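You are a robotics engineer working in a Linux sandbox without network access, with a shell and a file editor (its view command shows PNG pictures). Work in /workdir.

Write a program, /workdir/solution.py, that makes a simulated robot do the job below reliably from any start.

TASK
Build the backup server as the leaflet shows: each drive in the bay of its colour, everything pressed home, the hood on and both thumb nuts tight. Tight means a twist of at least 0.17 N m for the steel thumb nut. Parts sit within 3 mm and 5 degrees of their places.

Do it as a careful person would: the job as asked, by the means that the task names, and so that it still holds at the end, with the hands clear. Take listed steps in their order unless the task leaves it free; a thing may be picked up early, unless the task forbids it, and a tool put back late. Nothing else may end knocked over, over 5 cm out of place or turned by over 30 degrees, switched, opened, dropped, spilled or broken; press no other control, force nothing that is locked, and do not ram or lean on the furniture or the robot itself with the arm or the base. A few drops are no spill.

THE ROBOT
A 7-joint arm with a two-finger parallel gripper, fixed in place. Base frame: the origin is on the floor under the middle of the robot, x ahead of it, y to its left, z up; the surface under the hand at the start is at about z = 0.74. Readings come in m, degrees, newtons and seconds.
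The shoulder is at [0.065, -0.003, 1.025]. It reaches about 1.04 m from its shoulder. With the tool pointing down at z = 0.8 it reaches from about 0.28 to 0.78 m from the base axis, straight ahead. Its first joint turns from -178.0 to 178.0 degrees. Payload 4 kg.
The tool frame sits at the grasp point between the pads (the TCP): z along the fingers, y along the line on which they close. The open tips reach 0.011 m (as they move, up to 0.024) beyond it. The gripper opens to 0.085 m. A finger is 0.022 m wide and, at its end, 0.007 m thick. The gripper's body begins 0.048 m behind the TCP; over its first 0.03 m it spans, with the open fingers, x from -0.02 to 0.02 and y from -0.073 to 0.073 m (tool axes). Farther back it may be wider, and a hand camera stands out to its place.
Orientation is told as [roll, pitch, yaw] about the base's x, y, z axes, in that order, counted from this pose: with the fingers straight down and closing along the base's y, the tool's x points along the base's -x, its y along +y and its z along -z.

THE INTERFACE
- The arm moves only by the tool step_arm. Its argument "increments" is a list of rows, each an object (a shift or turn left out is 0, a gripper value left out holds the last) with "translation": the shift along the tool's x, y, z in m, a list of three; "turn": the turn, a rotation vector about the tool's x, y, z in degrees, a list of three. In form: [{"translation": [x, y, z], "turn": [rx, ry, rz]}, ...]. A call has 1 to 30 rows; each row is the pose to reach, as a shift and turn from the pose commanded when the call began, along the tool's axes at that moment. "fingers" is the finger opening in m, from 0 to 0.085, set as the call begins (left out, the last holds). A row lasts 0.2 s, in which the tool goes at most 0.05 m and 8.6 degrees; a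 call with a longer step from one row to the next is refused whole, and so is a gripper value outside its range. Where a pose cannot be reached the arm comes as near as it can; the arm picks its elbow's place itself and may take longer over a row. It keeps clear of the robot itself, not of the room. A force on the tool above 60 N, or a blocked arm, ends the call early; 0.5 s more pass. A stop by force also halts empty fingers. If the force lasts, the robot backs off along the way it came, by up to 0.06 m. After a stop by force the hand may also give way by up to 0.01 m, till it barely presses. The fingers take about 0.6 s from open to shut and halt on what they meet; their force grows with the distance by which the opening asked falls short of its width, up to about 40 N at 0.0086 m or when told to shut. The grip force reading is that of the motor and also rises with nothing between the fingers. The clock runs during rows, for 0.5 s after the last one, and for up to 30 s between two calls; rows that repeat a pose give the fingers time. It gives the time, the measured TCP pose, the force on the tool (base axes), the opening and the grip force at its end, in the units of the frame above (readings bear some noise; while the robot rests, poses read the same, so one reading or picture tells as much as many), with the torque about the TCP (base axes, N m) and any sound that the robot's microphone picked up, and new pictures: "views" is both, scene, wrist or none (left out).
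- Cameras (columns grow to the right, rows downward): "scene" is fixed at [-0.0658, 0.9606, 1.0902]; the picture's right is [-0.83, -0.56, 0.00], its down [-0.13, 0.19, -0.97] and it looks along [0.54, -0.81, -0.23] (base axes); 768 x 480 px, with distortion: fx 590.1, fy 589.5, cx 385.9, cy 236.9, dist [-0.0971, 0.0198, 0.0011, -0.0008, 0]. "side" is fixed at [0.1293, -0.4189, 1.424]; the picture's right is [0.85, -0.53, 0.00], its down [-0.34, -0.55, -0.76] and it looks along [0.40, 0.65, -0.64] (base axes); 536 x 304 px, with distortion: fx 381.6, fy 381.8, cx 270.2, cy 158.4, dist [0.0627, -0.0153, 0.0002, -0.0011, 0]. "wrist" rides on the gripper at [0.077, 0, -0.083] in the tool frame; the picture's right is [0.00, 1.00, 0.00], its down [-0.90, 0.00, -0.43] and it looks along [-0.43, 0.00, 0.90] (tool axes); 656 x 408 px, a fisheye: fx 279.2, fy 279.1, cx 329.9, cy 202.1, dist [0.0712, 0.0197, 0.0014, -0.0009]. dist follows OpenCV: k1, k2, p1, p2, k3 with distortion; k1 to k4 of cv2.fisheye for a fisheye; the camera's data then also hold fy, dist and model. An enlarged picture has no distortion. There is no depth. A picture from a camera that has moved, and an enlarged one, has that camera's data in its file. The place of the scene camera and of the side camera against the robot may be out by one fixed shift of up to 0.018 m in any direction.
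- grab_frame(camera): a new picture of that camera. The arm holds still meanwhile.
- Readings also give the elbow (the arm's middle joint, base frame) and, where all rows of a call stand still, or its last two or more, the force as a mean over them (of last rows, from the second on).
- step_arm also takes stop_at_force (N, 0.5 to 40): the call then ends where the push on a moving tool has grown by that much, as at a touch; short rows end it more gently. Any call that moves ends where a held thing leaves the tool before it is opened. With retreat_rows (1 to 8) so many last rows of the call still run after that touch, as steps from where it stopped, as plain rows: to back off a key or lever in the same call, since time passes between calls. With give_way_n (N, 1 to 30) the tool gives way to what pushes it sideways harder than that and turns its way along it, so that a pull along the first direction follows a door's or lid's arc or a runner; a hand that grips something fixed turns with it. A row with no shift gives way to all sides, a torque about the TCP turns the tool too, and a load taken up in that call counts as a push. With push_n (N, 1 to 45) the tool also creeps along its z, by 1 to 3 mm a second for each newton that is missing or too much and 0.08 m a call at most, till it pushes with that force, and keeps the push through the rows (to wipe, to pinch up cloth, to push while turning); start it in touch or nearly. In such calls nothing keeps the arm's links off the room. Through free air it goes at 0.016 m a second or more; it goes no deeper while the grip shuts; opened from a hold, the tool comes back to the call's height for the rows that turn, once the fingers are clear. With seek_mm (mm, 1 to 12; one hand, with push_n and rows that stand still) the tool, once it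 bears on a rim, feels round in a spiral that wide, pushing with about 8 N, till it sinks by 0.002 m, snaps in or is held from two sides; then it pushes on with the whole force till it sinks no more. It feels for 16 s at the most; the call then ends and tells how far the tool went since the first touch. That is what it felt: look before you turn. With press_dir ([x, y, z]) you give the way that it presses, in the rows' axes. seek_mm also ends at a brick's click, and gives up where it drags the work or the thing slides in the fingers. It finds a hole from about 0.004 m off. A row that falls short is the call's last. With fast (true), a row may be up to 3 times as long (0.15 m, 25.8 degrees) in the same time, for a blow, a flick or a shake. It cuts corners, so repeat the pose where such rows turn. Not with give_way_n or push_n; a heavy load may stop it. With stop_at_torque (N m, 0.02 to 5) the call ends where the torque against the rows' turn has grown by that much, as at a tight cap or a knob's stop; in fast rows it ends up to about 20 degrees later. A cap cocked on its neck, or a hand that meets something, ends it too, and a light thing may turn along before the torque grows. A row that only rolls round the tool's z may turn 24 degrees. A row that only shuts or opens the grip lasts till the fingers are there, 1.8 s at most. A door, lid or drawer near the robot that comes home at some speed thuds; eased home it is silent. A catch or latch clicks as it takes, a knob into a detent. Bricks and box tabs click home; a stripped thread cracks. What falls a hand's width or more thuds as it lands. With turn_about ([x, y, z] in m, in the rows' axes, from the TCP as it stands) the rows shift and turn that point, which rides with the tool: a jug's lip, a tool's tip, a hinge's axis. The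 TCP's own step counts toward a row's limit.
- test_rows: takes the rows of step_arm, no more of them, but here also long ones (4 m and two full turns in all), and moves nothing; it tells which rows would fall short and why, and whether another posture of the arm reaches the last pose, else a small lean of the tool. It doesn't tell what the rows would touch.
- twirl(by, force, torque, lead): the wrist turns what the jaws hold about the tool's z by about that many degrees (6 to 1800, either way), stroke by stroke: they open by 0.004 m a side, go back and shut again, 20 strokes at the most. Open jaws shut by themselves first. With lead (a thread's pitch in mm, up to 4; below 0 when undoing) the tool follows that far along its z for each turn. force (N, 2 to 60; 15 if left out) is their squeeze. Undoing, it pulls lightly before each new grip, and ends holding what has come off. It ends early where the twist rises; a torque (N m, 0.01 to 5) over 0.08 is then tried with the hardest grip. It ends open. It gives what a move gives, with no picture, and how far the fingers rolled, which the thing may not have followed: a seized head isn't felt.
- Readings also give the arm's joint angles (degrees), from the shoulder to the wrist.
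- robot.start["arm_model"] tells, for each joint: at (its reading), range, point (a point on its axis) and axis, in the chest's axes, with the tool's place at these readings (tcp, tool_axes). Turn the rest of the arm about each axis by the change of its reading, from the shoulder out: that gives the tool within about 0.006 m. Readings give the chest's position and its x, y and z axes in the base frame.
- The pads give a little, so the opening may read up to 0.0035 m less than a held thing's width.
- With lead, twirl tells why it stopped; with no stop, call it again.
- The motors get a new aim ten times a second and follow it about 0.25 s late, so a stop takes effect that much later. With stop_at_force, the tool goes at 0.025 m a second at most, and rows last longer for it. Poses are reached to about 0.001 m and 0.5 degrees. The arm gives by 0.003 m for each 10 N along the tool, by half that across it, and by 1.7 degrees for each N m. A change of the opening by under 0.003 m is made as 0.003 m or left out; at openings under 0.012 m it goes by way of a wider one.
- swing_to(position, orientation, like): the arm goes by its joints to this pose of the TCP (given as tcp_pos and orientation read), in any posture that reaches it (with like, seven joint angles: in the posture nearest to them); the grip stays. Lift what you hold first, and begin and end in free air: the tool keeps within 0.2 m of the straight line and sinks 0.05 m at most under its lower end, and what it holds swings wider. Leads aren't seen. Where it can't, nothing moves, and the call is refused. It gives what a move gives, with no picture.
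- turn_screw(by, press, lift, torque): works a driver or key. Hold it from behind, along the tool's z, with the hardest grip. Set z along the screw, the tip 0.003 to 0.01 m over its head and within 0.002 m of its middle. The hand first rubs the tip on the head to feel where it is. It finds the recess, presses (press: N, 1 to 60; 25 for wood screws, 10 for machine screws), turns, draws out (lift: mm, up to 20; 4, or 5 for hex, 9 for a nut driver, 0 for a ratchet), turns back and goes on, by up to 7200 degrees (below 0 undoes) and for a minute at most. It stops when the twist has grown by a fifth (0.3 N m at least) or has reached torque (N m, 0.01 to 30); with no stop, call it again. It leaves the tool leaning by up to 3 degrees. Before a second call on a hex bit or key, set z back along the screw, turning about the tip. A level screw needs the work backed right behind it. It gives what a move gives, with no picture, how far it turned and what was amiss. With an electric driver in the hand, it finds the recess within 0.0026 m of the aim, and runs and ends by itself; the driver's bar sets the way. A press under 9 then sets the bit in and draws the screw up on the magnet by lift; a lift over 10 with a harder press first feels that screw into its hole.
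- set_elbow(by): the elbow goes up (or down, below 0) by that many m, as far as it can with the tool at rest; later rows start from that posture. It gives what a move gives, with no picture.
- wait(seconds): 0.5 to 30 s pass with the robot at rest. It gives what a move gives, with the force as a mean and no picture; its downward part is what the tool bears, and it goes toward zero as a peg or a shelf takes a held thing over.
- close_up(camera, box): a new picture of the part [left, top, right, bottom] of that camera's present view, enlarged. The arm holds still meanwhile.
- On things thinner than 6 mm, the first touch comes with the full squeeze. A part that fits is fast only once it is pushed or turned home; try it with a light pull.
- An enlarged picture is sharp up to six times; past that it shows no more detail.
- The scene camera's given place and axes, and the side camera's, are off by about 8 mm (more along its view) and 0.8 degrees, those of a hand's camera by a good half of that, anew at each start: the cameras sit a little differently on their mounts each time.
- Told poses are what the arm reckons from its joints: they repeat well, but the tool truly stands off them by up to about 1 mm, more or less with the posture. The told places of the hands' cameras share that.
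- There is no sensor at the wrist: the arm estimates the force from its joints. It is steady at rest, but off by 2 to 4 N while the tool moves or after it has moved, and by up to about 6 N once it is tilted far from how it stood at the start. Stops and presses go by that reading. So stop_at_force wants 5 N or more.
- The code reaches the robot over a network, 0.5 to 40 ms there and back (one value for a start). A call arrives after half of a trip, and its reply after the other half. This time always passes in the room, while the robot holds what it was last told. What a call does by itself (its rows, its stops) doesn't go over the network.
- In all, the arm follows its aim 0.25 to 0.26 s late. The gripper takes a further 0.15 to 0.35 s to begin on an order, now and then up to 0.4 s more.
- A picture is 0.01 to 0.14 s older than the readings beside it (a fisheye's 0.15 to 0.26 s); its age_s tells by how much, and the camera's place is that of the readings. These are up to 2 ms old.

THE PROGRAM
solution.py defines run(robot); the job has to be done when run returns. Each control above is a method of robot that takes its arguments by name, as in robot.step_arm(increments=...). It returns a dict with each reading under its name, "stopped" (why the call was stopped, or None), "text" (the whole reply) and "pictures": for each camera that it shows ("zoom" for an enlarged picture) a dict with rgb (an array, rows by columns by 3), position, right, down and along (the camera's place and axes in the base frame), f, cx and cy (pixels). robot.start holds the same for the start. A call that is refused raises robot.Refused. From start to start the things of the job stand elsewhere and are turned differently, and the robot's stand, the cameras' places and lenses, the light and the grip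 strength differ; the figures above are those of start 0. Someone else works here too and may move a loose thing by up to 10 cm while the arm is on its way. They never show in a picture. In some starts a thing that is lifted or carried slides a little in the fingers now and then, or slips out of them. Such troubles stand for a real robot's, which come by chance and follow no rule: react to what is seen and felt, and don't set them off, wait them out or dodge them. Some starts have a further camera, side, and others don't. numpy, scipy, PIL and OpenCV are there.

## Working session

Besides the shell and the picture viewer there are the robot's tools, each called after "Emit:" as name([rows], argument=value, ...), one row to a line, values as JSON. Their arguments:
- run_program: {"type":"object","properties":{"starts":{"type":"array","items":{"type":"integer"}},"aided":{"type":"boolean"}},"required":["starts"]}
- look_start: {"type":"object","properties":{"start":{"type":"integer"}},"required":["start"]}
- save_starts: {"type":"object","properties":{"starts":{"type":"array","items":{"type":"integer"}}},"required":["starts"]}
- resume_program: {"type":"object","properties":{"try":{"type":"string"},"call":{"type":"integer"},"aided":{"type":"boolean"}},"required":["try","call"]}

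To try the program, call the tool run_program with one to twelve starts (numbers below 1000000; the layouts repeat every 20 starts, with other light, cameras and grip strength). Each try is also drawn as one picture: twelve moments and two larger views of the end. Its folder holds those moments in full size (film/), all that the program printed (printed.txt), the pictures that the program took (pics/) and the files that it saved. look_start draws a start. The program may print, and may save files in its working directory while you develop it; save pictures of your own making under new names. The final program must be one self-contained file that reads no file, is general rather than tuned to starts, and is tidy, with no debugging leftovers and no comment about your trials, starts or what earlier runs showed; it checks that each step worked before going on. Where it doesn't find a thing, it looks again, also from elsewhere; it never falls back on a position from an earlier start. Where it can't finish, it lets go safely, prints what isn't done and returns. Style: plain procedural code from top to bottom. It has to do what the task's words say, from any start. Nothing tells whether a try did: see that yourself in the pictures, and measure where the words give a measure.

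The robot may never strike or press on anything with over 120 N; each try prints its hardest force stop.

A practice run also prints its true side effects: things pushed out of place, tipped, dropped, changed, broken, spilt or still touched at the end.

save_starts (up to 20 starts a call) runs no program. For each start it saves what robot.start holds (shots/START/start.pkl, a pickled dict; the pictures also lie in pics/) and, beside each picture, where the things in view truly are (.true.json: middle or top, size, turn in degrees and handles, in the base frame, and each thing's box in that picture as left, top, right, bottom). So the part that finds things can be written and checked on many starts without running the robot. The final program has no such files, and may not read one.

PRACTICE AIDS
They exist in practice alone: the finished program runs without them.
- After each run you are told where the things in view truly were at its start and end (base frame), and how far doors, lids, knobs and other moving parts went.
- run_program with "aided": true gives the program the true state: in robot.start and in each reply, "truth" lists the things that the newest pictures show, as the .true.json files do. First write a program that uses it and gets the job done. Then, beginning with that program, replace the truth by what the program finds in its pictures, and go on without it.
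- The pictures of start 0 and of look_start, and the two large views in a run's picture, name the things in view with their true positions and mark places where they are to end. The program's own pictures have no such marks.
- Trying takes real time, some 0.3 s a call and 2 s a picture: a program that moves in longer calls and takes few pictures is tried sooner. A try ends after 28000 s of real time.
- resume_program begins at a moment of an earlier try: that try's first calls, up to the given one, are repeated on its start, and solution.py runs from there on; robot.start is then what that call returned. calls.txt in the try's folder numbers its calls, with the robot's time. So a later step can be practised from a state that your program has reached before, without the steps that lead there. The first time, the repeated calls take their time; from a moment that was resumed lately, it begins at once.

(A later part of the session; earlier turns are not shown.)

```bash
cd /workdir; wc -l src/*.py; cat src/a_kit.py src/b_move.py
```

```text
  273 src/a_kit.py
  173 src/b_move.py
   71 src/c_look.py
  319 src/d_fit.py
  287 src/e_parts.py
   89 src/f_find.py
  151 src/g_plan.py
  255 src/h_job.py
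   11 src/x_survey.py
   91 src/y_shim.py
 1720 total
"""Builds the backup server in the order of its leaflet.

The hand camera is calibrated on the server base and every part is found by matching its
model to the pictures. Each part is then gripped, measured in the hand, pressed home and
checked. Lengths are in metres unless a table says mm; poses are 4 x 4 matrices.
"""
import itertools

import cv2
import numpy as np
from scipy.optimize import least_squares
from scipy.spatial.transform import Rotation

MM = 0.001
UP = np.array([0.0, 0.0, 1.0])
TOOL_DOWN = np.diag([-1.0, 1.0, -1.0])
TABLE_Z = 0.74
OVER_ALL = TABLE_Z + 0.17
SURE, DOUBTFUL = 0.72, 0.55

# The server in mm, from the middle of its foot: x along the bays, y across them, z up.
# Slots: middle x, y, outer length x, y, height of the rim, wall.
SLOTS = {
    'near memory': (-58, 52, 11.2, 75.2, 38, 2),
    'far memory': (-31, 52, 11.2, 75.2, 38, 2),
    'boot stick': (-50, -90, 9.6, 17.2, 42, 1.7),
    'heat sink': (-45, -30, 47.2, 47.2, 35.5, 2),
    'fan': (18, -70, 67.2, 27.2, 48, 2),
    'filter': (18, -101, 67.2, 13.2, 48, 2),
    'blue drive': (28, -34, 77.2, 22.2, 58, 2),
    'green drive': (28, -1, 77.2, 22.2, 58, 2),
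    'yellow drive': (28, 32, 77.2, 22.2, 58, 2),
    'orange drive': (28, 65, 77.2, 22.2, 58, 2),
    'red drive': (28, 98, 77.2, 22.2, 58, 2),
}
STUDS = {'near nut': (-60, 105), 'far nut': (60, -105)}
FLOOR, STUD_TOP, HOOD_TOP, HOOD_SEAT, NUT_SEAT = 30.0, 150.0, 140.0, 161.5, 148.0
BOARD_SIZE = (330.0, 830.0, 8.0)

# Parts in mm, as they stand in the server. The hood is reckoned from the bar of its handle.
# size: of what is gripped; blunt: how much smaller its rounded edges make it look;
# depth: how far the fingertips go below its top; holder: size of the wooden holder that
# it may stand in; latch: it snaps when pressed home; bare: a height at which its broad
# faces show plain paint, while as far below the middle they bear a label or contacts.
KINDS = {
    'memory': dict(size=(4, 68, 30), blunt=0.6, depth=14, holder=(14, 79, 8), latch=True, bare=13),
    'stick': dict(size=(9, 18, 44), blunt=0.6, depth=17, holder=(18, 27, 12), latch=True),
    'sink': dict(size=(40, 40, 32), depth=19, latch=True),
    'fan': dict(size=(60, 20, 60), blunt=0.4, depth=24, holder=(70, 30, 10)),
    'filter': dict(size=(60, 6, 75), depth=20, holder=(70, 16, 15)),
    'drive': dict(size=(70, 15, 100), blunt=0.3, depth=25, holder=(80, 25, 18), latch=True, bare=35),
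    'hood': dict(size=(16, 100, 13), blunt=1.5, depth=19),
    'nut': dict(size=(24, 24, 15), depth=10),
    'fan holder': dict(size=(70, 30, 10)),
}
HOOD_LEGS = [((0, y, -15.5), (12, 12, 18)) for y in (-42, 42)]
HOOD_BODY = ((0, 0, -84.5), (154, 244, 126))

PAINTS = {'red': (130, 30, 30), 'orange': (150, 75, 25), 'yellow': (150, 120, 30), 'green': (40, 100, 50),
          'blue': (35, 60, 130), 'white': (140, 140, 140)}

# Colours against the board's: logarithms of red / green, blue / green and brightness.
SHADES = [('board', -0.03, 0.05, 0.2), ('board', -0.03, 0.03, -0.5), ('wood', 0.33, -0.45, 0.5), ('wood', 0.36, -0.47, -0.3),
          ('black', 0.17, -0.14, -0.65), ('black', 0.12, -0.1, -1.4), ('steel', 0.18, -0.17, 0.5), ('steel', 0.17, -0.15, 1.2),
          ('dark green', -0.25, -0.35, -0.3), ('green', -0.5, -0.72, 0.0), ('red', 1.23, -0.26, -0.1),
          ('orange', 0.77, -0.93, 0.1), ('yellow', 0.34, -1.2, 0.3), ('blue', -0.23, 0.42, 0.0), ('purple', 0.53, 0.45, 0.0),
          ('other', -0.8, -0.15, -0.2), ('other', 0.7, -0.5, -0.2)]

# The leaflet's steps: name, kind, colour.
STEPS = [
    ('far memory', 'memory', 'dark green'), ('near memory', 'memory', 'dark green'),
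    ('boot stick', 'stick', 'purple'), ('heat sink', 'sink', 'steel'),
    ('fan', 'fan', 'black'), ('filter', 'filter', 'steel'),
    ('blue drive', 'drive', 'blue'), ('green drive', 'drive', 'green'),
    ('yellow drive', 'drive', 'yellow'), ('orange drive', 'drive', 'orange'),
    ('red drive', 'drive', 'red'), ('hood', 'hood', 'black'),
    ('near nut', 'nut', 'steel'), ('far nut', 'nut', 'steel'),
]

# What the program knows: the last reading, the camera's mount, the base, the board, the parts.
world = {}


# ---------------------------------------------------------------- poses and boxes

def turn(vector):
    """Rotation matrix of a rotation vector in degrees."""
    return Rotation.from_rotvec(np.asarray(vector, float), degrees=True).as_matrix()


def turn_vector(matrix):
    return Rotation.from_matrix(matrix).as_rotvec(degrees=True)


def pose(place=(0, 0, 0), axes=np.eye(3)):
    result = np.eye(4)
    result[:3, :3], result[:3, 3] = axes, place
    return result


def inverse(frame):
    return pose(-frame[:3, :3].T @ frame[:3, 3], frame[:3, :3].T)


def shifted(frame, shift):
    return pose(frame[:3, 3] + shift, frame[:3, :3])


def nudged(frame, change):
    """The frame shifted by change[:3] and turned by change[3:] degrees, along its own axes."""
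    return frame @ pose(change[:3], turn(change[3:]))


def carry(frame, points):
    return np.asarray(points) @ frame[:3, :3].T + frame[:3, 3]


def unit(vector):
    return vector / (np.linalg.norm(vector, axis=-1, keepdims=True) + 1e-12)


def angle(a, b):
    return np.degrees(np.arccos(np.clip(np.sum(unit(a) * unit(b), axis=-1), -1, 1)))


def apart(a, b):
    """Distance and angle between two poses."""
    return np.linalg.norm(a[:3, 3] - b[:3, 3]), np.linalg.norm(turn_vector(a[:3, :3].T @ b[:3, :3]))


def tilt_and_yaw(axes):
    """Splits a rotation into a turn about the vertical and a tilt that follows it."""
    tilt = unit(np.cross(UP, axes[:, 2]) + [1e-9, 0, 0]) * angle(UP, axes[:, 2])
    level = turn(-tilt) @ axes
    return tilt, np.degrees(np.arctan2(level[1, 0], level[0, 0]))


def levelled(frame):
    return pose(frame[:3, 3], turn(UP * tilt_and_yaw(frame[:3, :3])[1]))


def boxes(frame, shapes):
    """Boxes as (pose, half sizes) from (middle, size) in mm."""
    return [(frame @ pose(np.multiply(middle, MM)), np.multiply(size, MM / 2)) for middle, size in shapes]


def stack(solids):
    return np.array([frame for frame, _ in solids]), np.array([half for _, half in solids])


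def clearance(movers, fixed, sweep=np.zeros(3)):
    """Least gap between two sets of boxes while the first is swept along a line; below 0 they meet."""
    (frames_a, half_a), (frames_b, half_b) = stack(movers), stack(fixed)
    offset = frames_b[None, :, :3, 3] - frames_a[:, None, :3, 3] - sweep / 2
    spans_a = np.abs(frames_a[:, :3, :3] * half_a[:, None]).sum(2) + np.abs(sweep) / 2
    spans_b = np.abs(frames_b[:, :3, :3] * half_b[:, None]).sum(2)
    i, j = np.nonzero((np.abs(offset) - spans_a[:, None] - spans_b[None]).max(2) < 0.04)
    if len(i) == 0:
        return 0.04
    a, b = frames_a[i, :3, :3].transpose(0, 2, 1), frames_b[j, :3, :3].transpose(0, 2, 1)
    crossed = np.cross(a[:, :, None], b[:, None]).reshape(-1, 9, 3)
    axes = np.concatenate([a, b, crossed, np.cross(a, sweep), np.cross(b, sweep)], axis=1)
    usable = np.linalg.norm(axes, axis=2) > 1e-5
    axes = unit(axes)
    gaps = (np.abs(axes @ offset[i, j, :, None]) - np.abs(axes @ a.transpose(0, 2, 1)) @ half_a[i, :, None]
            - np.abs(axes @ b.transpose(0, 2, 1)) @ half_b[j, :, None])[..., 0] - np.abs(axes @ sweep) / 2
    return min(np.where(usable, gaps, -1).max(1).min(), 0.04)


def hidden(eye, points, solids):
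    """Which points are covered by a box, seen from the eye."""
    if not solids:
        return np.zeros(len(points), bool)
    frames, half = stack(solids)
    start = np.einsum('bj,bjk->bk', eye - frames[:, :3, 3], frames[:, :3, :3])[:, None]
    ray = (points - eye) @ frames[:, :3, :3] + 1e-12
    near, far = (-half[:, None] - start) / ray, (half[:, None] - start) / ray
    enter, leave = np.minimum(near, far).max(2), np.maximum(near, far).min(2)
    return ((enter < leave) & (enter > 0) & (enter < 0.99)).any(0)


# ---------------------------------------------------------------- models of the hand and the kit

def tip_reach(opening):
    """How far the fingertips stand beyond the TCP."""
    return np.sqrt(0.0575 ** 2 - (opening / 2 - 0.0055) ** 2) - 0.033


def hand_boxes(tool, opening):
    """Four boxes for the fingers, then their links, the body and the cameras."""
    gap, tip = opening / 2 / MM, tip_reach(opening) / MM
    widest = 62 + 0.3 * gap
    spans = [(-11, 11, side * gap, side * (gap + thick), tip - back, tip - front)
             for side in (-1, 1) for thick, back, front in ((7, 5, 0), (13.5, 38, 5))]
    spans += [(-14, 14, -gap - 33, gap + 33, tip - 58, tip - 38),
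              (-20, 20, -min(gap + 48, widest), min(gap + 48, widest), tip - 75, tip - 58),
              (-20, 20, -widest, widest, -100, tip - 75), (-38, 38, -38, 38, -330, -100),
              (-54, -20, -17, 17, -120, -82), (55, 97, -20, 20, -120, -84), (32, 77, -42, 42, -162, -120)]
    spans = np.reshape(spans, (-1, 3, 2))
    return boxes(tool, zip(spans.mean(2), np.ptp(spans, axis=2)))


def size_of(kind):
    return np.multiply(KINDS[kind]['size'], MM)


def part_boxes(kind, frame):
    shapes = [((0, 0, 0), KINDS[kind]['size'])]
    return boxes(frame, shapes + (HOOD_LEGS + [HOOD_BODY] if kind == 'hood' else []))


def lowest_point(solids):
    return min(frame[2, 3] - np.abs(frame[2, :3]) @ half for frame, half in solids)


def standing_height(kind):
    """Height of a part's origin over what it stands on."""
    return -lowest_point(part_boxes(kind, np.eye(4)))


def seat_of(name):
    """Where a part belongs, given where the base now stands."""
    if name == 'hood':
        place = (0, 0, HOOD_SEAT)
    elif name in STUDS:
        place = (*STUDS[name], NUT_SEAT)
    else:
        place = (*SLOTS[name][:2], FLOOR + KINDS[world['parts'][name]['kind']]['size'][2] / 2)
    return world['base'] @ pose(np.multiply(place, MM))


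def base_boxes():
    shapes = [((0, 0, 10), (162, 252, 20)), ((0, 0, 25), (148, 238, 10))]
    shapes += [((x, y, (FLOOR + top) / 2), (lx, ly, top - FLOOR)) for x, y, lx, ly, top, _ in SLOTS.values()]
    shapes += [((x, y, (FLOOR + STUD_TOP) / 2), (10, 10, STUD_TOP - FLOOR)) for x, y in STUDS.values()]
    return boxes(world['base'], shapes)


def loose_boxes(without=(), opaque=False):
    """Boxes of the parts whose places are known."""
    solids = []
    for name, part in world['parts'].items():
        if part['pose'] is not None and name not in without:
            shapes = part_boxes(part['kind'], part['pose'])
            solids += shapes[:3] if opaque else shapes
    return solids


def holder_boxes():
    solids = []
    for kind, frame in world['stands']:
        size = KINDS[kind]['holder']
        solids += boxes(shifted(frame, -UP * standing_height(kind)), [((0, 0, size[2] / 2), size)])
    return solids


def leaflet_boxes():
    return boxes(world['board'] @ pose((0.175, 0, -0.008), turn([0, -55, 0])), [((170, 0, -20), (340, 420, 40))])


def airspace():
    """A box that reaches over everything on the table."""
    return [(pose((0.6, 0, TABLE_Z)), np.array([1.0, 1.2, OVER_ALL - TABLE_Z]))]


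def obstacles(without=()):
    """Everything that the hand has to keep off, including the leaflet and whatever lies beyond the board's ends."""
    if world['base'] is None:
        return [(shifted(frame, UP * 0.09), half) for frame, half in airspace()]
    board = world['board']
    ground = boxes(board, [((0, 0, -1.5 - BOARD_SIZE[2] / 2), BOARD_SIZE), ((0, 0, -29.5), (2000, 2400, 40)),
                           ((150, 660, 30), (400, 400, 80)), ((150, -660, 30), (400, 400, 80))])
    return ground + leaflet_boxes() + base_boxes() + holder_boxes() + loose_boxes(without)


# ---------------------------------------------------------------- moving the arm

def take_reading(reply):
    world['reading'] = reply
    world['snapped'] |= any('heard' in line and 'snap' in line for line in reply['text'].splitlines())
    axes = Rotation.from_euler('xyz', reply['orientation'], degrees=True).as_matrix() @ TOOL_DOWN
    world['tool'] = pose(reply['tcp_pos'], axes)
    return reply


def tool_axes(yaw, tilt=np.zeros(3)):
    return turn(tilt) @ turn(UP * yaw) @ TOOL_DOWN


def wrist_of(tool):
    """The wrist's place, from the shoulder."""
    return tool[:3, 3] - world['links'][2] * tool[:3, 2] - world['shoulder']


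def joints_for(tool, slack=0):
    """Joint angles that put the tool there with the elbow up, or None if a joint would near its limit."""
    upper, fore, _ = world['links']
    wrist = wrist_of(tool)
    span = np.linalg.norm(wrist)
    if not 0.27 < span <= world['reach'] + 1e-6 or np.hypot(*wrist[:2]) < 0.14:
        return None
    hinge = unit(np.cross(UP, wrist))
    lift = np.degrees(np.arccos((upper ** 2 + span ** 2 - fore ** 2) / (2 * upper * span)))
    upper_arm = turn(-hinge * lift) @ wrist / span
    forearm = unit(wrist - upper * upper_arm)
    bend = unit(np.cross(forearm, tool[:3, 2]))
    joints = np.array([
        np.degrees(np.arctan2(wrist[1], wrist[0])), angle(UP, upper_arm), 0, angle(upper_arm, forearm),
        np.degrees(np.arctan2(np.cross(bend, hinge) @ forearm, bend @ hinge)), angle(forearm, tool[:3, 2]),
        np.degrees(np.arctan2(np.cross(bend, tool[:3, 1]) @ tool[:3, 2], -bend @ tool[:3, 1]))])
    beyond = max(abs(joints[4]) - 110, 18 - joints[5], joints[5] - 110, abs(joints[6]) - 165)
    return joints if beyond < slack else None


def within_reach(tool):
    """The pose, drawn in level toward the shoulder if it lies too far out."""
    wrist = wrist_of(tool)
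    out = np.hypot(*wrist[:2])
    room = np.sqrt(max(world['reach'] ** 2 - wrist[2] ** 2, 0.01))
    return shifted(tool, -np.append(wrist[:2], 0) * max(0, 1 - room / out))


def follow(path, hold=1, **options):
    """Runs through the poses, one to a row, and stays at the last one for some more rows."""
    if 'fingers' in options:
        world['opening'] = options['fingers']
    path = list(path) + [path[-1]] * hold
    origin = world['tool']
    for first in range(0, len(path), 30):
        steps = [inverse(origin) @ frame for frame in path[first:first + 30]]
        rows = [{'translation': step[:3, 3].tolist(), 'turn': turn_vector(step[:3, :3]).tolist()} for step in steps]
        reply = take_reading(world['robot'].step_arm(increments=rows, **options))
        origin = path[first + len(rows) - 1]
        if reply['stopped'] or 'short by' in reply['text']:
            return reply['stopped'] or 'out of reach'
    return None


def between(start, end, stride=0.04, lead=pose(axes=TOOL_DOWN), laps=0):
    """Poses from start to end; the frame `lead`, which rides with the tool, goes straight and tilts least."""
    a, b = start @ lead, end @ lead
    (tilt_a, yaw_a), (tilt_b, yaw_b) = tilt_and_yaw(a[:3, :3]), tilt_and_yaw(b[:3, :3])
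    swing = (yaw_b - yaw_a + 180) % 360 - 180
    swing -= 360 * laps * np.sign(swing)
    rotation = abs(swing) + np.linalg.norm(tilt_b - tilt_a)
    length = np.linalg.norm(b[:3, 3] - a[:3, 3]) + np.radians(rotation) * np.linalg.norm(lead[:3, 3])
    count = int(max(length / stride, rotation / 8)) + 1
    back = inverse(lead)
    return [pose(a[:3, 3] + (b[:3, 3] - a[:3, 3]) * t, turn(tilt_a + (tilt_b - tilt_a) * t) @ turn(UP * (yaw_a + swing * t))) @ back
            for t in np.arange(1, count + 1) / count]


def slide(goal, stride=0.02, hold=1, **options):
    """A straight move; returns why it stopped early, or None."""
    return follow(between(world['tool'], goal, stride), hold, **options)


def set_fingers(opening):
    return follow([world['tool']], hold=1, fingers=float(np.clip(opening, 0, 0.085)))


def moving_boxes(tool, load=None, slid=True):
    """The hand and its load, both where it was gripped and where it may have slid down to.

    A load is (the part's name, its pose in the tool's frame, its width)."""
    if load is None:
        return hand_boxes(tool, max(world['opening'], world['reading']['grip_width']))
    name, held, width = load
    kind = world['parts'][name]['kind']
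    lower = part_boxes(kind, shifted(tool @ held, -UP * 0.8 * KINDS[kind]['depth'] * MM))
    return hand_boxes(tool, width) + part_boxes(kind, tool @ held) + lower * slid


def route(start, goal, load=None):
    """A path up and across, and one down, that are in reach and keep off everything known; or None."""
    fixed = obstacles(without=load[:1] if load else ())
    lead = load[1] if load and load[0] == 'hood' else pose(axes=TOOL_DOWN)
    heights = [lowest_point(moving_boxes(frame, load, slid=False)) for frame in (start, goal)]
    ends = [clearance(moving_boxes(frame, load), fixed) for frame in (start, goal)]
    place = (start @ lead)[:3, 3] * [1, 1, 0]
    draws = (0.08, 0) if load and load[0] == 'hood' and np.linalg.norm(place) > 0.82 else (0,)
    for margin, rise, inward, laps, draw in itertools.product((0.015, 0.006), np.arange(0, 0.14, 0.02), (0, 0.12, -0.12), (0, 1), draws):
        level = max(*heights, OVER_ALL + MM) + rise
        over = [shifted(frame, UP * (level - height if rise or height < OVER_ALL else 0)) for frame, height in zip((start, goal), heights)]
        over[0] = shifted(over[0], -unit(place) * draw)
        across = between(*over, lead=lead, laps=laps)
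        outward = unit((over[0][:3, 3] + over[1][:3, 3]) * [1, 1, 0])
        bow = np.sin(np.linspace(0, np.pi, len(across) + 1)[1:]) * inward
        across = [shifted(frame, -outward * amount) for frame, amount in zip(across, bow)]
        if min(lowest_point(moving_boxes(frame, load, slid=False)) for frame in across) < OVER_ALL:
            continue
        legs = [(between(start, over[0]), min(ends[0] - MM, margin)), (across, margin), (between(over[1], goal), min(ends[1] - MM, margin))]
        path = [(within_reach(frame), need) for frames, need in legs for frame in frames]
        if path_is_free(start, path, load, fixed):
            frames, split = [frame for frame, _ in path], len(legs[0][0]) + len(across)
            return frames[:split], frames[split:]
    return None


def path_is_free(start, path, load, fixed):
    last, roll = start, None
    for frame, _ in path:
        joints = joints_for(frame, slack=6)
        if joints is None or apart(last, frame)[0] > 0.049 or roll is not None and abs(joints[6] - roll) > 60:
            return False
        last, roll = frame, joints[6]
    before = [start] + [frame for frame, _ in path]
    return all(clearance(moving_boxes(frame, load), fixed, last[:3, 3] - frame[:3, 3]) >= need
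               for last, (frame, need) in zip(before, path))


def swing(goal):
    """Goes by the joints to the pose, with the elbow up. For free air only."""
    angles = Rotation.from_matrix(goal[:3, :3] @ TOOL_DOWN).as_euler('xyz', degrees=True)
    take_reading(world['robot'].swing_to(position=goal[:3, 3].tolist(), orientation=angles.tolist(),
                                         like=joints_for(goal).tolist()))


def travel(goal, load=None, **options):
    """Moves to the goal, feeling its way once it is down among the things, and all the way with the heavy hood.

    Returns why it did not get there, or None."""
    legs = route(world['tool'], goal, load)
    if legs is None:
        return 'no way there'
    if load and load[0] == 'hood':
        return follow(legs[0] + legs[1], stop_at_force=15)
    low = [frame for frame in legs[1] if lowest_point(moving_boxes(frame, load)) < OVER_ALL]
    stop = follow(legs[0] + legs[1][:len(legs[1]) - len(low)], hold=1 if low else 2, **options)
    return stop or (follow(low, stop_at_force=12) if low else None)


def way_out(tool):
    """The steepest way up that leads along the pads."""
    return unit(UP - tool[:3, 1] * tool[2, 1])


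def rise(height, way=UP, **options):
    """Goes straight up, as far as the arm reaches."""
    return follow([within_reach(frame) for frame in between(world['tool'], shifted(world['tool'], way * height), 0.015)], **options)


def press(force, rows=10, **options):
    """Pushes straight down."""
    down = world['tool'][:3, :3].T @ -UP
    return follow([world['tool']] * rows, hold=0, push_n=force, press_dir=down.tolist(), **options)
```

```bash
cd /workdir; cat src/c_look.py src/d_fit.py
```

```text
# ---------------------------------------------------------------- taking pictures

def camera_of(picture):
    return pose(picture['position'], np.column_stack([picture['right'], picture['down'], picture['along']]))


def snapshot(target, radius):
    """An enlarged hand-camera picture of the ball round the target, from where the arm stands."""
    lens = world['lens']
    ray = carry(inverse(world['tool'] @ world['mount']), target)
    off_axis = np.radians(angle(ray, UP))
    bent = off_axis * (1 + np.dot(lens['dist'], off_axis ** np.array([2, 4, 6, 8])))
    middle = unit(ray[:2]) * bent * lens['f'] + [lens['cx'], lens['cy']]
    height, width = lens['rgb'].shape[:2]
    half = int(np.clip(1.03 * lens['f'] * np.arctan(radius / np.linalg.norm(ray)), 55, height / 2 - 2))
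    x, y = np.clip(middle, half, [width - half - 1, height - half - 1]).astype(int).tolist()
    picture = world['robot'].close_up(camera='wrist', box=[x - half, y - half, x + half, y + half])['pictures']['zoom']
    return {'told': camera_of(picture), 'f': picture['f'], 'middle': np.array([picture['cx'], picture['cy']]),
            'rgb': picture['rgb'], 'tool': world['tool'], 'opening': world['reading']['grip_width']}


def viewpoints(target, radius, slant, distance, yaw):
    """Tool poses from which the camera sees the target, the most suitable first."""
    mount = world['mount']
    level = turn([0, np.degrees(np.arctan2(-mount[0, 2], mount[2, 2])), 0])
    now = tilt_and_yaw(world['tool'][:3, :3] @ TOOL_DOWN)[1]
    spare = 38 - np.degrees(np.arctan(radius / distance))
    steps = (0, -0.2, 0.2, -0.45, 0.45, -0.8, 0.8)
    options = []
    for dx, dy, farther, spin, aside in itertools.product(steps, steps, (1, 1.2, 1.5), range(-150, 181, 30), (0, 12, 22)):
        if aside == 0 or aside < spare:
            cost = 4 * np.hypot(dx, dy) + 3 * farther + abs(spin) / (200 if yaw is None else 40) - aside / 60
            options.append((cost, dx, dy, farther, spin, aside))
    for _, dx, dy, farther, spin, aside in sorted(options):
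        back = unit(np.array([slant[0] + dx, slant[1] + dy, 1]))
        axes = tool_axes((now if yaw is None else yaw) + spin, unit(np.cross(UP, back)) * angle(UP, back))
        axes = axes @ level @ turn([0, -aside, 0])
        yield pose(target + back * distance * farther - axes @ mount[:3, 3], axes)


def look(target, radius, slant=(0, 0), distance=0.24, yaw=None):
    """Goes to where the camera sees the target from about that side and returns a list with the view."""
    fixed, tries = obstacles() + airspace(), 0
    for tool in viewpoints(np.asarray(target, float), radius, slant, distance, yaw):
        if joints_for(tool) is None or clearance(moving_boxes(tool), fixed) < 0.025:
            continue
        if travel(tool, fingers=0.085 if lowest_point(moving_boxes(world['tool'])) > OVER_ALL else world['opening']) is None:
            return [snapshot(target, radius)]
        tries += 1
        if tries == 4:
            break
    return []


def wake_up(robot):
    """Reads the arm's model, lifts the hand and brings the elbow up."""
    world['snapped'] = False
    start = take_reading(robot.start)
    arm = start['arm_model']
    points = np.array(arm['point'] + [arm['tcp']]) + start['chest position']
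    shoulder = np.append(points[0, :2], points[1, 2])
    links = [np.linalg.norm(a - b) for a, b in ((points[3], shoulder), (points[5], points[3]), (points[7], points[5]))]
    world.update(robot=robot, shoulder=shoulder, links=links, reach=links[0] + links[1] - 0.018, opening=0.085,
                 lens=start['pictures']['wrist'], mount_error=np.zeros(6), base=None, board=None, stands=[], surveys=0,
                 mount=inverse(world['tool']) @ camera_of(start['pictures']['wrist']),
                 parts={name: dict(kind=kind, colour=colour, pose=None, checked=np.zeros(3), refused=[], looks=0, presses=0,
                                   handled=False, fast=False, home=False) for name, kind, colour in STEPS})
    slide(shifted(world['tool'], UP * max(1.15 - world['tool'][2, 3], 0)), stride=0.04, fingers=0.085)
    swing(pose((0.45, 0.15, 1.15), tool_axes(190)))


# ---------------------------------------------------------------- fitting edge models to pictures

def eye_of(view):
    return nudged(view['told'], world['mount_error'])


def project(view, points, eye=None):
    local = carry(inverse(eye_of(view) if eye is None else eye), points)
    return view['f'] * local[..., :2] / np.maximum(local[..., 2:], 0.01) + view['middle']


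def cached(view, key, make):
    if key not in view:
        view[key] = make()
    return view[key]


def tone(view):
    """The picture on a square-root scale, in units of its own grain."""
    image = cv2.GaussianBlur(np.sqrt(view['rgb'].astype(np.float32) + 4), (0, 0), 0.9)
    return image / (np.median(np.linalg.norm(image[:, 2:] - image[:, :-2], axis=2)) + 0.04)


def open_sight(view):
    """1 where the hand does not cover the picture."""
    def make():
        size = len(view['rgb'])
        pixels = (np.stack(np.meshgrid(np.arange(82), np.arange(82)), -1).reshape(-1, 2) + 0.5) * size / 82
        eye = eye_of(view)
        rays = carry(eye, 0.3 * np.column_stack([(pixels - view['middle']) / view['f'], np.ones(len(pixels))]))
        free = ~hidden(eye[:3, 3], rays, hand_boxes(view['tool'], view['opening'])[:7])
        return cv2.resize(free.reshape(82, 82).astype(np.float32), (size, size))
    return cached(view, 'sight', make)


def outline(corners, normals, piece=12):
    """Edge pieces round a polygon (mm): ends and the normals of the two faces that meet there."""
    edges = []
    for a, b, normal in zip(corners, np.roll(corners, -1, axis=0), normals):
        edges += edge_pieces(a, b, *normal, piece)
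    return edges


def edge_pieces(a, b, first, second, piece=12):
    length = np.linalg.norm(np.subtract(b, a))
    trim = min(0.12, 1.5 / length)
    cuts = np.linspace(trim, 1 - trim, int(length / piece) + 2)
    points = (np.asarray(a) + np.outer(cuts, np.subtract(b, a))) * MM
    return [(p, q, first, second) for p, q in zip(points, points[1:])]


def rim_edges(x, y, length, width, top, piece=20):
    corners = np.array([(x + i * length / 2, y + j * width / 2, top) for i, j in ((-1, -1), (1, -1), (1, 1), (-1, 1))])
    return outline(corners, [(UP, UP)] * 4, piece)


def box_edges(middle, size):
    edges = []
    for axis, i, j in itertools.product(range(3), (-1, 1), (-1, 1)):
        along, first, second = np.roll(np.eye(3), -axis, axis=0) * [[1], [i], [j]]
        centre = middle + (first + second) * size / 2
        edges += edge_pieces(centre - along * size / 2, centre + along * size / 2, first, second)
    return edges


def base_edges():
    edges = rim_edges(*SLOTS['heat sink'][:2], 28.4, 28.4, FLOOR)
    for x, y, length, width, top, wall in SLOTS.values():
        edges += rim_edges(x, y, length, width, top) + rim_edges(x, y, length - 2 * wall, width - 2 * wall, top)
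    return np.array(edges)


def in_sight(view, frame, edges, cover):
    """Which edge pieces face the camera and are not covered."""
    eye = eye_of(view)[:3, 3]
    middles = carry(frame, edges[:, :2].mean(1))
    facing = np.einsum('nij,nj->ni', edges[:, 2:] @ frame[:3, :3].T, unit(eye - middles)).max(1) > 0.05
    cover = list(cover) + hand_boxes(view['tool'], view['opening'])[:7]
    ends = carry(frame, edges[:, :2])
    pixels = project(view, ends)
    inside = ((pixels > 3) & (pixels < len(view['rgb']) - 4)).all((1, 2))
    long = np.linalg.norm(pixels[:, 1] - pixels[:, 0], axis=1) > 2
    return facing & inside & long & ~hidden(eye, ends[:, 0], cover) & ~hidden(eye, ends[:, 1], cover)


def normals_of(pixels):
    along = unit(pixels[:, 1] - pixels[:, 0])
    return np.column_stack([-along[:, 1], along[:, 0]])


def find_edges(view, pixels, reach):
    """For each edge piece, the nearby point where the picture steps most across it, and its weight."""
    normals = normals_of(pixels)
    offsets = np.arange(-reach - 1.5, reach + 1.51, 0.5)
    spots = pixels[:, :1] + (pixels[:, 1:] - pixels[:, :1]) * np.linspace(0, 1, 12)[:, None]
    grid = spots[:, :, None] + normals[:, None, None] * offsets[:, None]
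    samples = cv2.remap(cached(view, 'tone', lambda: tone(view)), grid.reshape(-1, len(offsets), 2).astype(np.float32), None,
                        cv2.INTER_LINEAR, borderMode=cv2.BORDER_REPLICATE)
    profile = samples.reshape(len(pixels), 12, len(offsets), 3).mean(1)
    step = np.linalg.norm(profile[:, 4:] - profile[:, :-4], axis=2)
    before, here, after, offsets = step[:, :-2], step[:, 1:-1], step[:, 2:], offsets[3:-3]
    merit = np.sqrt(here) * (here >= before) * (here > after) * np.exp(-(offsets / reach) ** 2)
    best = np.arange(len(pixels)), merit.argmax(1)
    shift = 0.25 * (before - after)[best] / np.minimum((before - 2 * here + after)[best], -1e-6)
    weight = (merit[best] > 0) * np.clip((here[best] - 0.7) / 2.5, 0, 1)
    return pixels.mean(1) + normals * (offsets[best[1]] + np.clip(shift, -1, 1))[:, None], weight


def edge_marks(view, frame, edges, cover, reach):
    """The visible edge pieces of a model with the points found for them, within reach (m)."""
    ends = edges[in_sight(view, frame, edges, cover), :2]
    scale = view['f'] / carry(inverse(view['told']), frame[:3, 3])[2]
    if len(ends) == 0:
        return ends, np.zeros((0, 2)), np.zeros(0), scale
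    return (ends, *find_edges(view, project(view, carry(frame, ends)), max(reach * scale, 2)), scale)


def misses(view, frame, marks, eye=None):
    """How far (mm) the found points lie off the model's edges."""
    ends, found, _, scale = marks
    pixels = project(view, carry(frame, ends), eye)
    return np.sum((found - pixels[:, 0]) * normals_of(pixels), axis=1) / scale / MM


def fit_edges(views, edges, guess, leeway, cover=(), reaches=(MM, 0.7 * MM)):
    """Refines a pose; leeway is how far each of its six freedoms (m, degrees) may be expected to be off.

    Returns the pose and the share of its visible edges that the pictures confirm."""
    change = np.zeros(6)
    for reach in reaches:
        marks = [edge_marks(view, nudged(guess, change * leeway), edges, cover, reach) for view in views]

        def residuals(trial):
            frame = nudged(guess, trial * leeway)
            errors = np.concatenate([misses(view, frame, mark) * mark[2] for view, mark in zip(views, marks)]) / 0.25
            return np.concatenate([np.sign(errors) * np.sqrt(np.log1p(errors ** 2)), trial])
        change = least_squares(residuals, change, method='lm', max_nfev=80).x
    frame = nudged(guess, change * leeway)
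    confirmed = np.concatenate([(np.abs(misses(view, frame, mark)) < 0.5) * mark[2] for view, mark in zip(views, marks)])
    return frame, confirmed.sum() / max(len(confirmed), 8)


def ridges(image, grain):
    """Edges as doubled-angle vectors, of length near 1 on a sharp edge and 0 beside it or on soft shading."""
    dx, dy = (cv2.Sobel(image, cv2.CV_32F, *order, ksize=1) for order in ((1, 0), (0, 1)))
    xx, yy, xy = (dx * dx).sum(2), (dy * dy).sum(2), (dx * dy).sum(2)
    power = xx + yy + 1e-6
    sharp = cv2.morphologyEx(np.sqrt(power), cv2.MORPH_TOPHAT, np.ones((7, 7))) ** 2
    strength = sharp / (sharp + grain ** 2) / cv2.dilate(power, np.ones((3, 3)))
    return np.dstack([(xx - yy) * strength, 2 * xy * strength])


def edge_field(view, blur):
    """The view's edges, spread over about `blur` pixels, as bytes: 128 stands for 0."""
    level = round(2 * np.log2(max(blur, 0.7)))

    def make():
        sharp = cached(view, 'ridges', lambda: (ridges(tone(view), 1.6) * open_sight(view)[..., None]).astype(np.float16))
        spread = 2 ** (level / 2)
        field = cv2.GaussianBlur(sharp.astype(np.float32), (0, 0), spread) * np.float32(1.3 * np.hypot(1, 0.8 * spread))
        return (128.5 + 127 * field / (1 + (field ** 2).sum(2, keepdims=True) ** 2 * 4) ** 0.25).astype(np.uint8)
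    return cached(view, level, make)


def sample(image, pixels):
    pixels = np.ascontiguousarray(pixels, np.float32)
    return cv2.remap(image, pixels, None, cv2.INTER_LINEAR)


def edge_scores(view, frames, edges, blur):
    """For each of many poses, the summed agreement of the model's edges with the view, and their number."""
    local = (inverse(eye_of(view)) @ frames).astype(np.float32)
    vectors = np.stack([edges[:, :2].mean(1), unit(edges[:, 1] - edges[:, 0]), edges[:, 2], edges[:, 3]]).astype(np.float32)
    points, along, first, second = (np.moveaxis(local[:, :3, :3] @ vector.T, 1, 0) for vector in vectors)
    points = points + local[:, :3, 3].T[:, :, None]
    flat = points[:2] / np.maximum(points[2], 0.01)
    u, v = along[:2] - flat * along[2]
    length = np.sqrt(u * u + v * v) + 1e-6
    facing = np.clip(-8 * np.minimum((first * points).sum(0), (second * points).sum(0)) / points[2], 0, 1)
    pixels = np.moveaxis(flat, 0, 2) * view['f'] + view['middle']
    field = (sample(edge_field(view, blur * view['f'] / np.median(local[:, 2, 3])), pixels) - np.float32(128)) / 127
    agreement = (field[..., 0] * (v * v - u * u) - field[..., 1] * 2 * u * v) / length
    seen = facing * sample(open_sight(view), pixels)
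    return (agreement * seen).sum(1), (length * seen).sum(1)


def many_poses(changes):
    frames = np.tile(np.eye(4), (len(changes), 1, 1))
    frames[:, :3, :3], frames[:, :3, 3] = turn(changes[:, 3:]), changes[:, :3]
    return frames


def search(views, edges, guess, leeway, cover=(), blurs=(2 * MM, MM, 0.5 * MM), extra=None, count=500):
    """Draws poses round the guess, keeps the best and draws again, on ever sharper edges.

    `extra` scores the poses by something else as well. Returns the best pose and its score."""
    chance = np.random.default_rng(0)
    clear = [edges[~hidden(eye_of(view)[:3, 3], carry(guess, edges[:, :2].mean(1)), cover)] for view in views]
    changes = chance.normal(size=(3 * count, 6))
    for blur in np.repeat(blurs, 3):
        frames = guess @ many_poses(changes * leeway)
        total, number = sum((np.array(edge_scores(view, frames, shown, blur)) for view, shown in zip(views, clear) if len(shown)),
                            np.zeros((2, len(frames))))
        scores = total / (number + 3) + (extra(frames) if extra else 0)
        order = np.argsort(0.004 * (changes ** 2).sum(1) - scores)[:count // 10]
        best, spread = changes[order], 0.6 * np.cov(changes[order].T) + 1e-5 * np.eye(6)
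        drawn = best[(chance.random(count) ** 2 * len(best)).astype(int)] + chance.multivariate_normal(np.zeros(6), spread, count)
        changes = np.concatenate([best, drawn])
    return frames[order[0]], scores[order[0]]


def leeways(shift, lift, tilt, yaw):
    return np.array([shift * MM, shift * MM, lift * MM, tilt, tilt, yaw])


# ---------------------------------------------------------------- finding the base

def top_view(view, image, corner, shape, cell):
    """An image of the view laid out on the xy plane of the frame `corner`; rows follow its y."""
    to_eye = inverse(eye_of(view)) @ corner
    lens = np.array([[view['f'], 0, view['middle'][0]], [0, view['f'], view['middle'][1]], [0, 0, 1]])
    homography = lens @ np.column_stack([to_eye[:3, 0] * cell, to_eye[:3, 1] * cell, to_eye[:3, 3]])
    return cv2.warpPerspective(image, homography, shape, flags=cv2.INTER_LINEAR | cv2.WARP_INVERSE_MAP)


def tint(rgb):
    """Colour without its brightness."""
    rgb = np.asarray(rgb, np.float32) + 8
    return rgb / rgb.sum(-1, keepdims=True)


def spot_base(view, around, span, yaws, cell):
    """The best match of the row of coloured bays near a pose, and its correlation."""
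    pattern = np.zeros((int(0.25 / cell), int(0.16 / cell), 3), np.float32) + tint((25, 60, 40))
    for name, (x, y, length, width, _, _) in SLOTS.items():
        colour = world['parts'][name]['colour']
        corners = [(int((x + 80 + side * (length / 2 - 2)) * MM / cell), int((y + 125 + side * (width / 2 - 2)) * MM / cell)) for side in (-1, 1)]
        paint = PAINTS[colour] if 'drive' in name else PAINTS['white']
        cv2.rectangle(pattern, *corners, tint(paint).tolist(), max(int(5 * MM / cell), 2))
    pattern = cv2.GaussianBlur(pattern, (0, 0), 1.2)
    image = cv2.GaussianBlur(tint(view['rgb']), (0, 0), 1.5) - np.float32(1 / 3)
    shape = (int((2 * span + 0.16) / cell), int((2 * span + 0.25) / cell))
    best = (around, -1)
    for yaw in yaws:
        frame = around @ pose(axes=turn(UP * yaw))
        laid_out = top_view(view, image, frame @ pose((-span - 0.08, -span - 0.125, 0.054)), shape, cell)
        _, score, _, (column, row) = cv2.minMaxLoc(cv2.matchTemplate(laid_out, pattern, cv2.TM_CCOEFF_NORMED))
        if score > best[1]:
            best = (frame @ pose((column * cell - span, row * cell - span, 0)), score)
    return best


def base_in_view(view, around, span):
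    """The base's pose from one view, searched for near a guess, and how well its edges fit."""
    rough, _ = spot_base(view, around, span, np.arange(-6, 6.1, 1.5), 1.5 * MM)
    cover = loose_boxes(opaque=True)
    near, _ = search([view], base_edges(), rough, leeways(2.5, 8, 0.7, 1), cover)
    return fit_edges([view], base_edges(), near, leeways(2, 3, 0.7, 1), cover)


def calibrate(views, frames):
    """Solves for the camera's mount and the base's pose together; frames are the base's fits in each view."""
    edges, guess = base_edges(), levelled(frames[0])
    marks = [edge_marks(view, frame, edges, (), MM) for view, frame in zip(views, frames)]
    leeway = np.concatenate([leeways(6, 8, 0.6, 0.6), leeways(20, 10, 0.15, 5), np.full(3 * len(views), 0.3 * MM)])

    def residuals(trial):
        change = trial * leeway
        errors = [misses(view, shifted(nudged(guess, change[6:12]), wobble), mark, nudged(view['told'], change[:6])) * mark[2]
                  for view, mark, wobble in zip(views, marks, change[12:].reshape(-1, 3))]
        errors = np.concatenate(errors) / 0.3
        return np.concatenate([np.sign(errors) * np.sqrt(2 * np.sqrt(1 + errors ** 2) - 2), 2 * trial])
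    change = least_squares(residuals, np.zeros(len(leeway)), method='lm').x * leeway
    world['mount_error'], world['base'] = change[:6], nudged(guess, change[6:12])
    return np.abs(change[12:]).max()


def find_base():
    """Finds the base, from further places if need be, and calibrates the camera on it."""
    for x, y in ((0.57, 0.2), (0.55, -0.2), (0.45, 0.55), (0.4, -0.5), (0.7, 0.1)):
        for view in look((x, y, TABLE_Z + 0.04), 0.34, distance=0.45, yaw=180):
            rough, score = spot_base(view, pose((x, y, TABLE_Z + 0.008)), 0.27, range(0, 360, 6), 3 * MM)
            if score > 0.55 and calibrate_on(rough):
                return True
    return False


def calibrate_on(rough):
    world['base'], world['board'] = rough, rough @ pose((-0.05, 0, 0))
    views, frames = [], []
    for slant, yaw in (((0.3, 0), 180), ((-0.3, 0), 180), ((0, 0.4), 280), ((0, 0), 250), ((0, -0.4), 110), ((-0.3, -0.1), 60)):
        for view in look(carry(rough, (0, 0, 0.045)), 0.12, slant, 0.28, yaw):
            frame, quality = base_in_view(view, rough, 0.03)
            if quality > 0.55:
                views.append(view)
                frames.append(frame)
    if len(views) >= 4 and calibrate(views, frames) < 2 * MM:
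        world['board'] = levelled(world['base']) @ pose((-0.05, 0, 0))
        return True
    world.update(base=None, mount_error=np.zeros(6))
    return False


def follow_base(views, cover):
    """Brings the base's pose up to date, since it is loose on the board; returns the fit, or None if it is poor."""
    edges, leeway = base_edges(), leeways(2, 1, 0.05, 0.7)
    for widely in (False, True):
        guess = spot_base(views[0], world['base'], 0.12, range(-30, 31, 2), 1.5 * MM)[0] if widely else world['base']
        near, _ = search(views, edges, guess, leeway, cover, (1.5 * MM, 0.6 * MM), count=200)
        frame, share = fit_edges(views, edges, near, leeway, cover)
        if share > 0.6:
            world['base'] = shifted(levelled(frame), UP * (world['board'][2, 3] - frame[2, 3]))
            for name, part in world['parts'].items():
                if part['home']:
                    part['pose'] = seat_of(name)
            return frame
    return None
```

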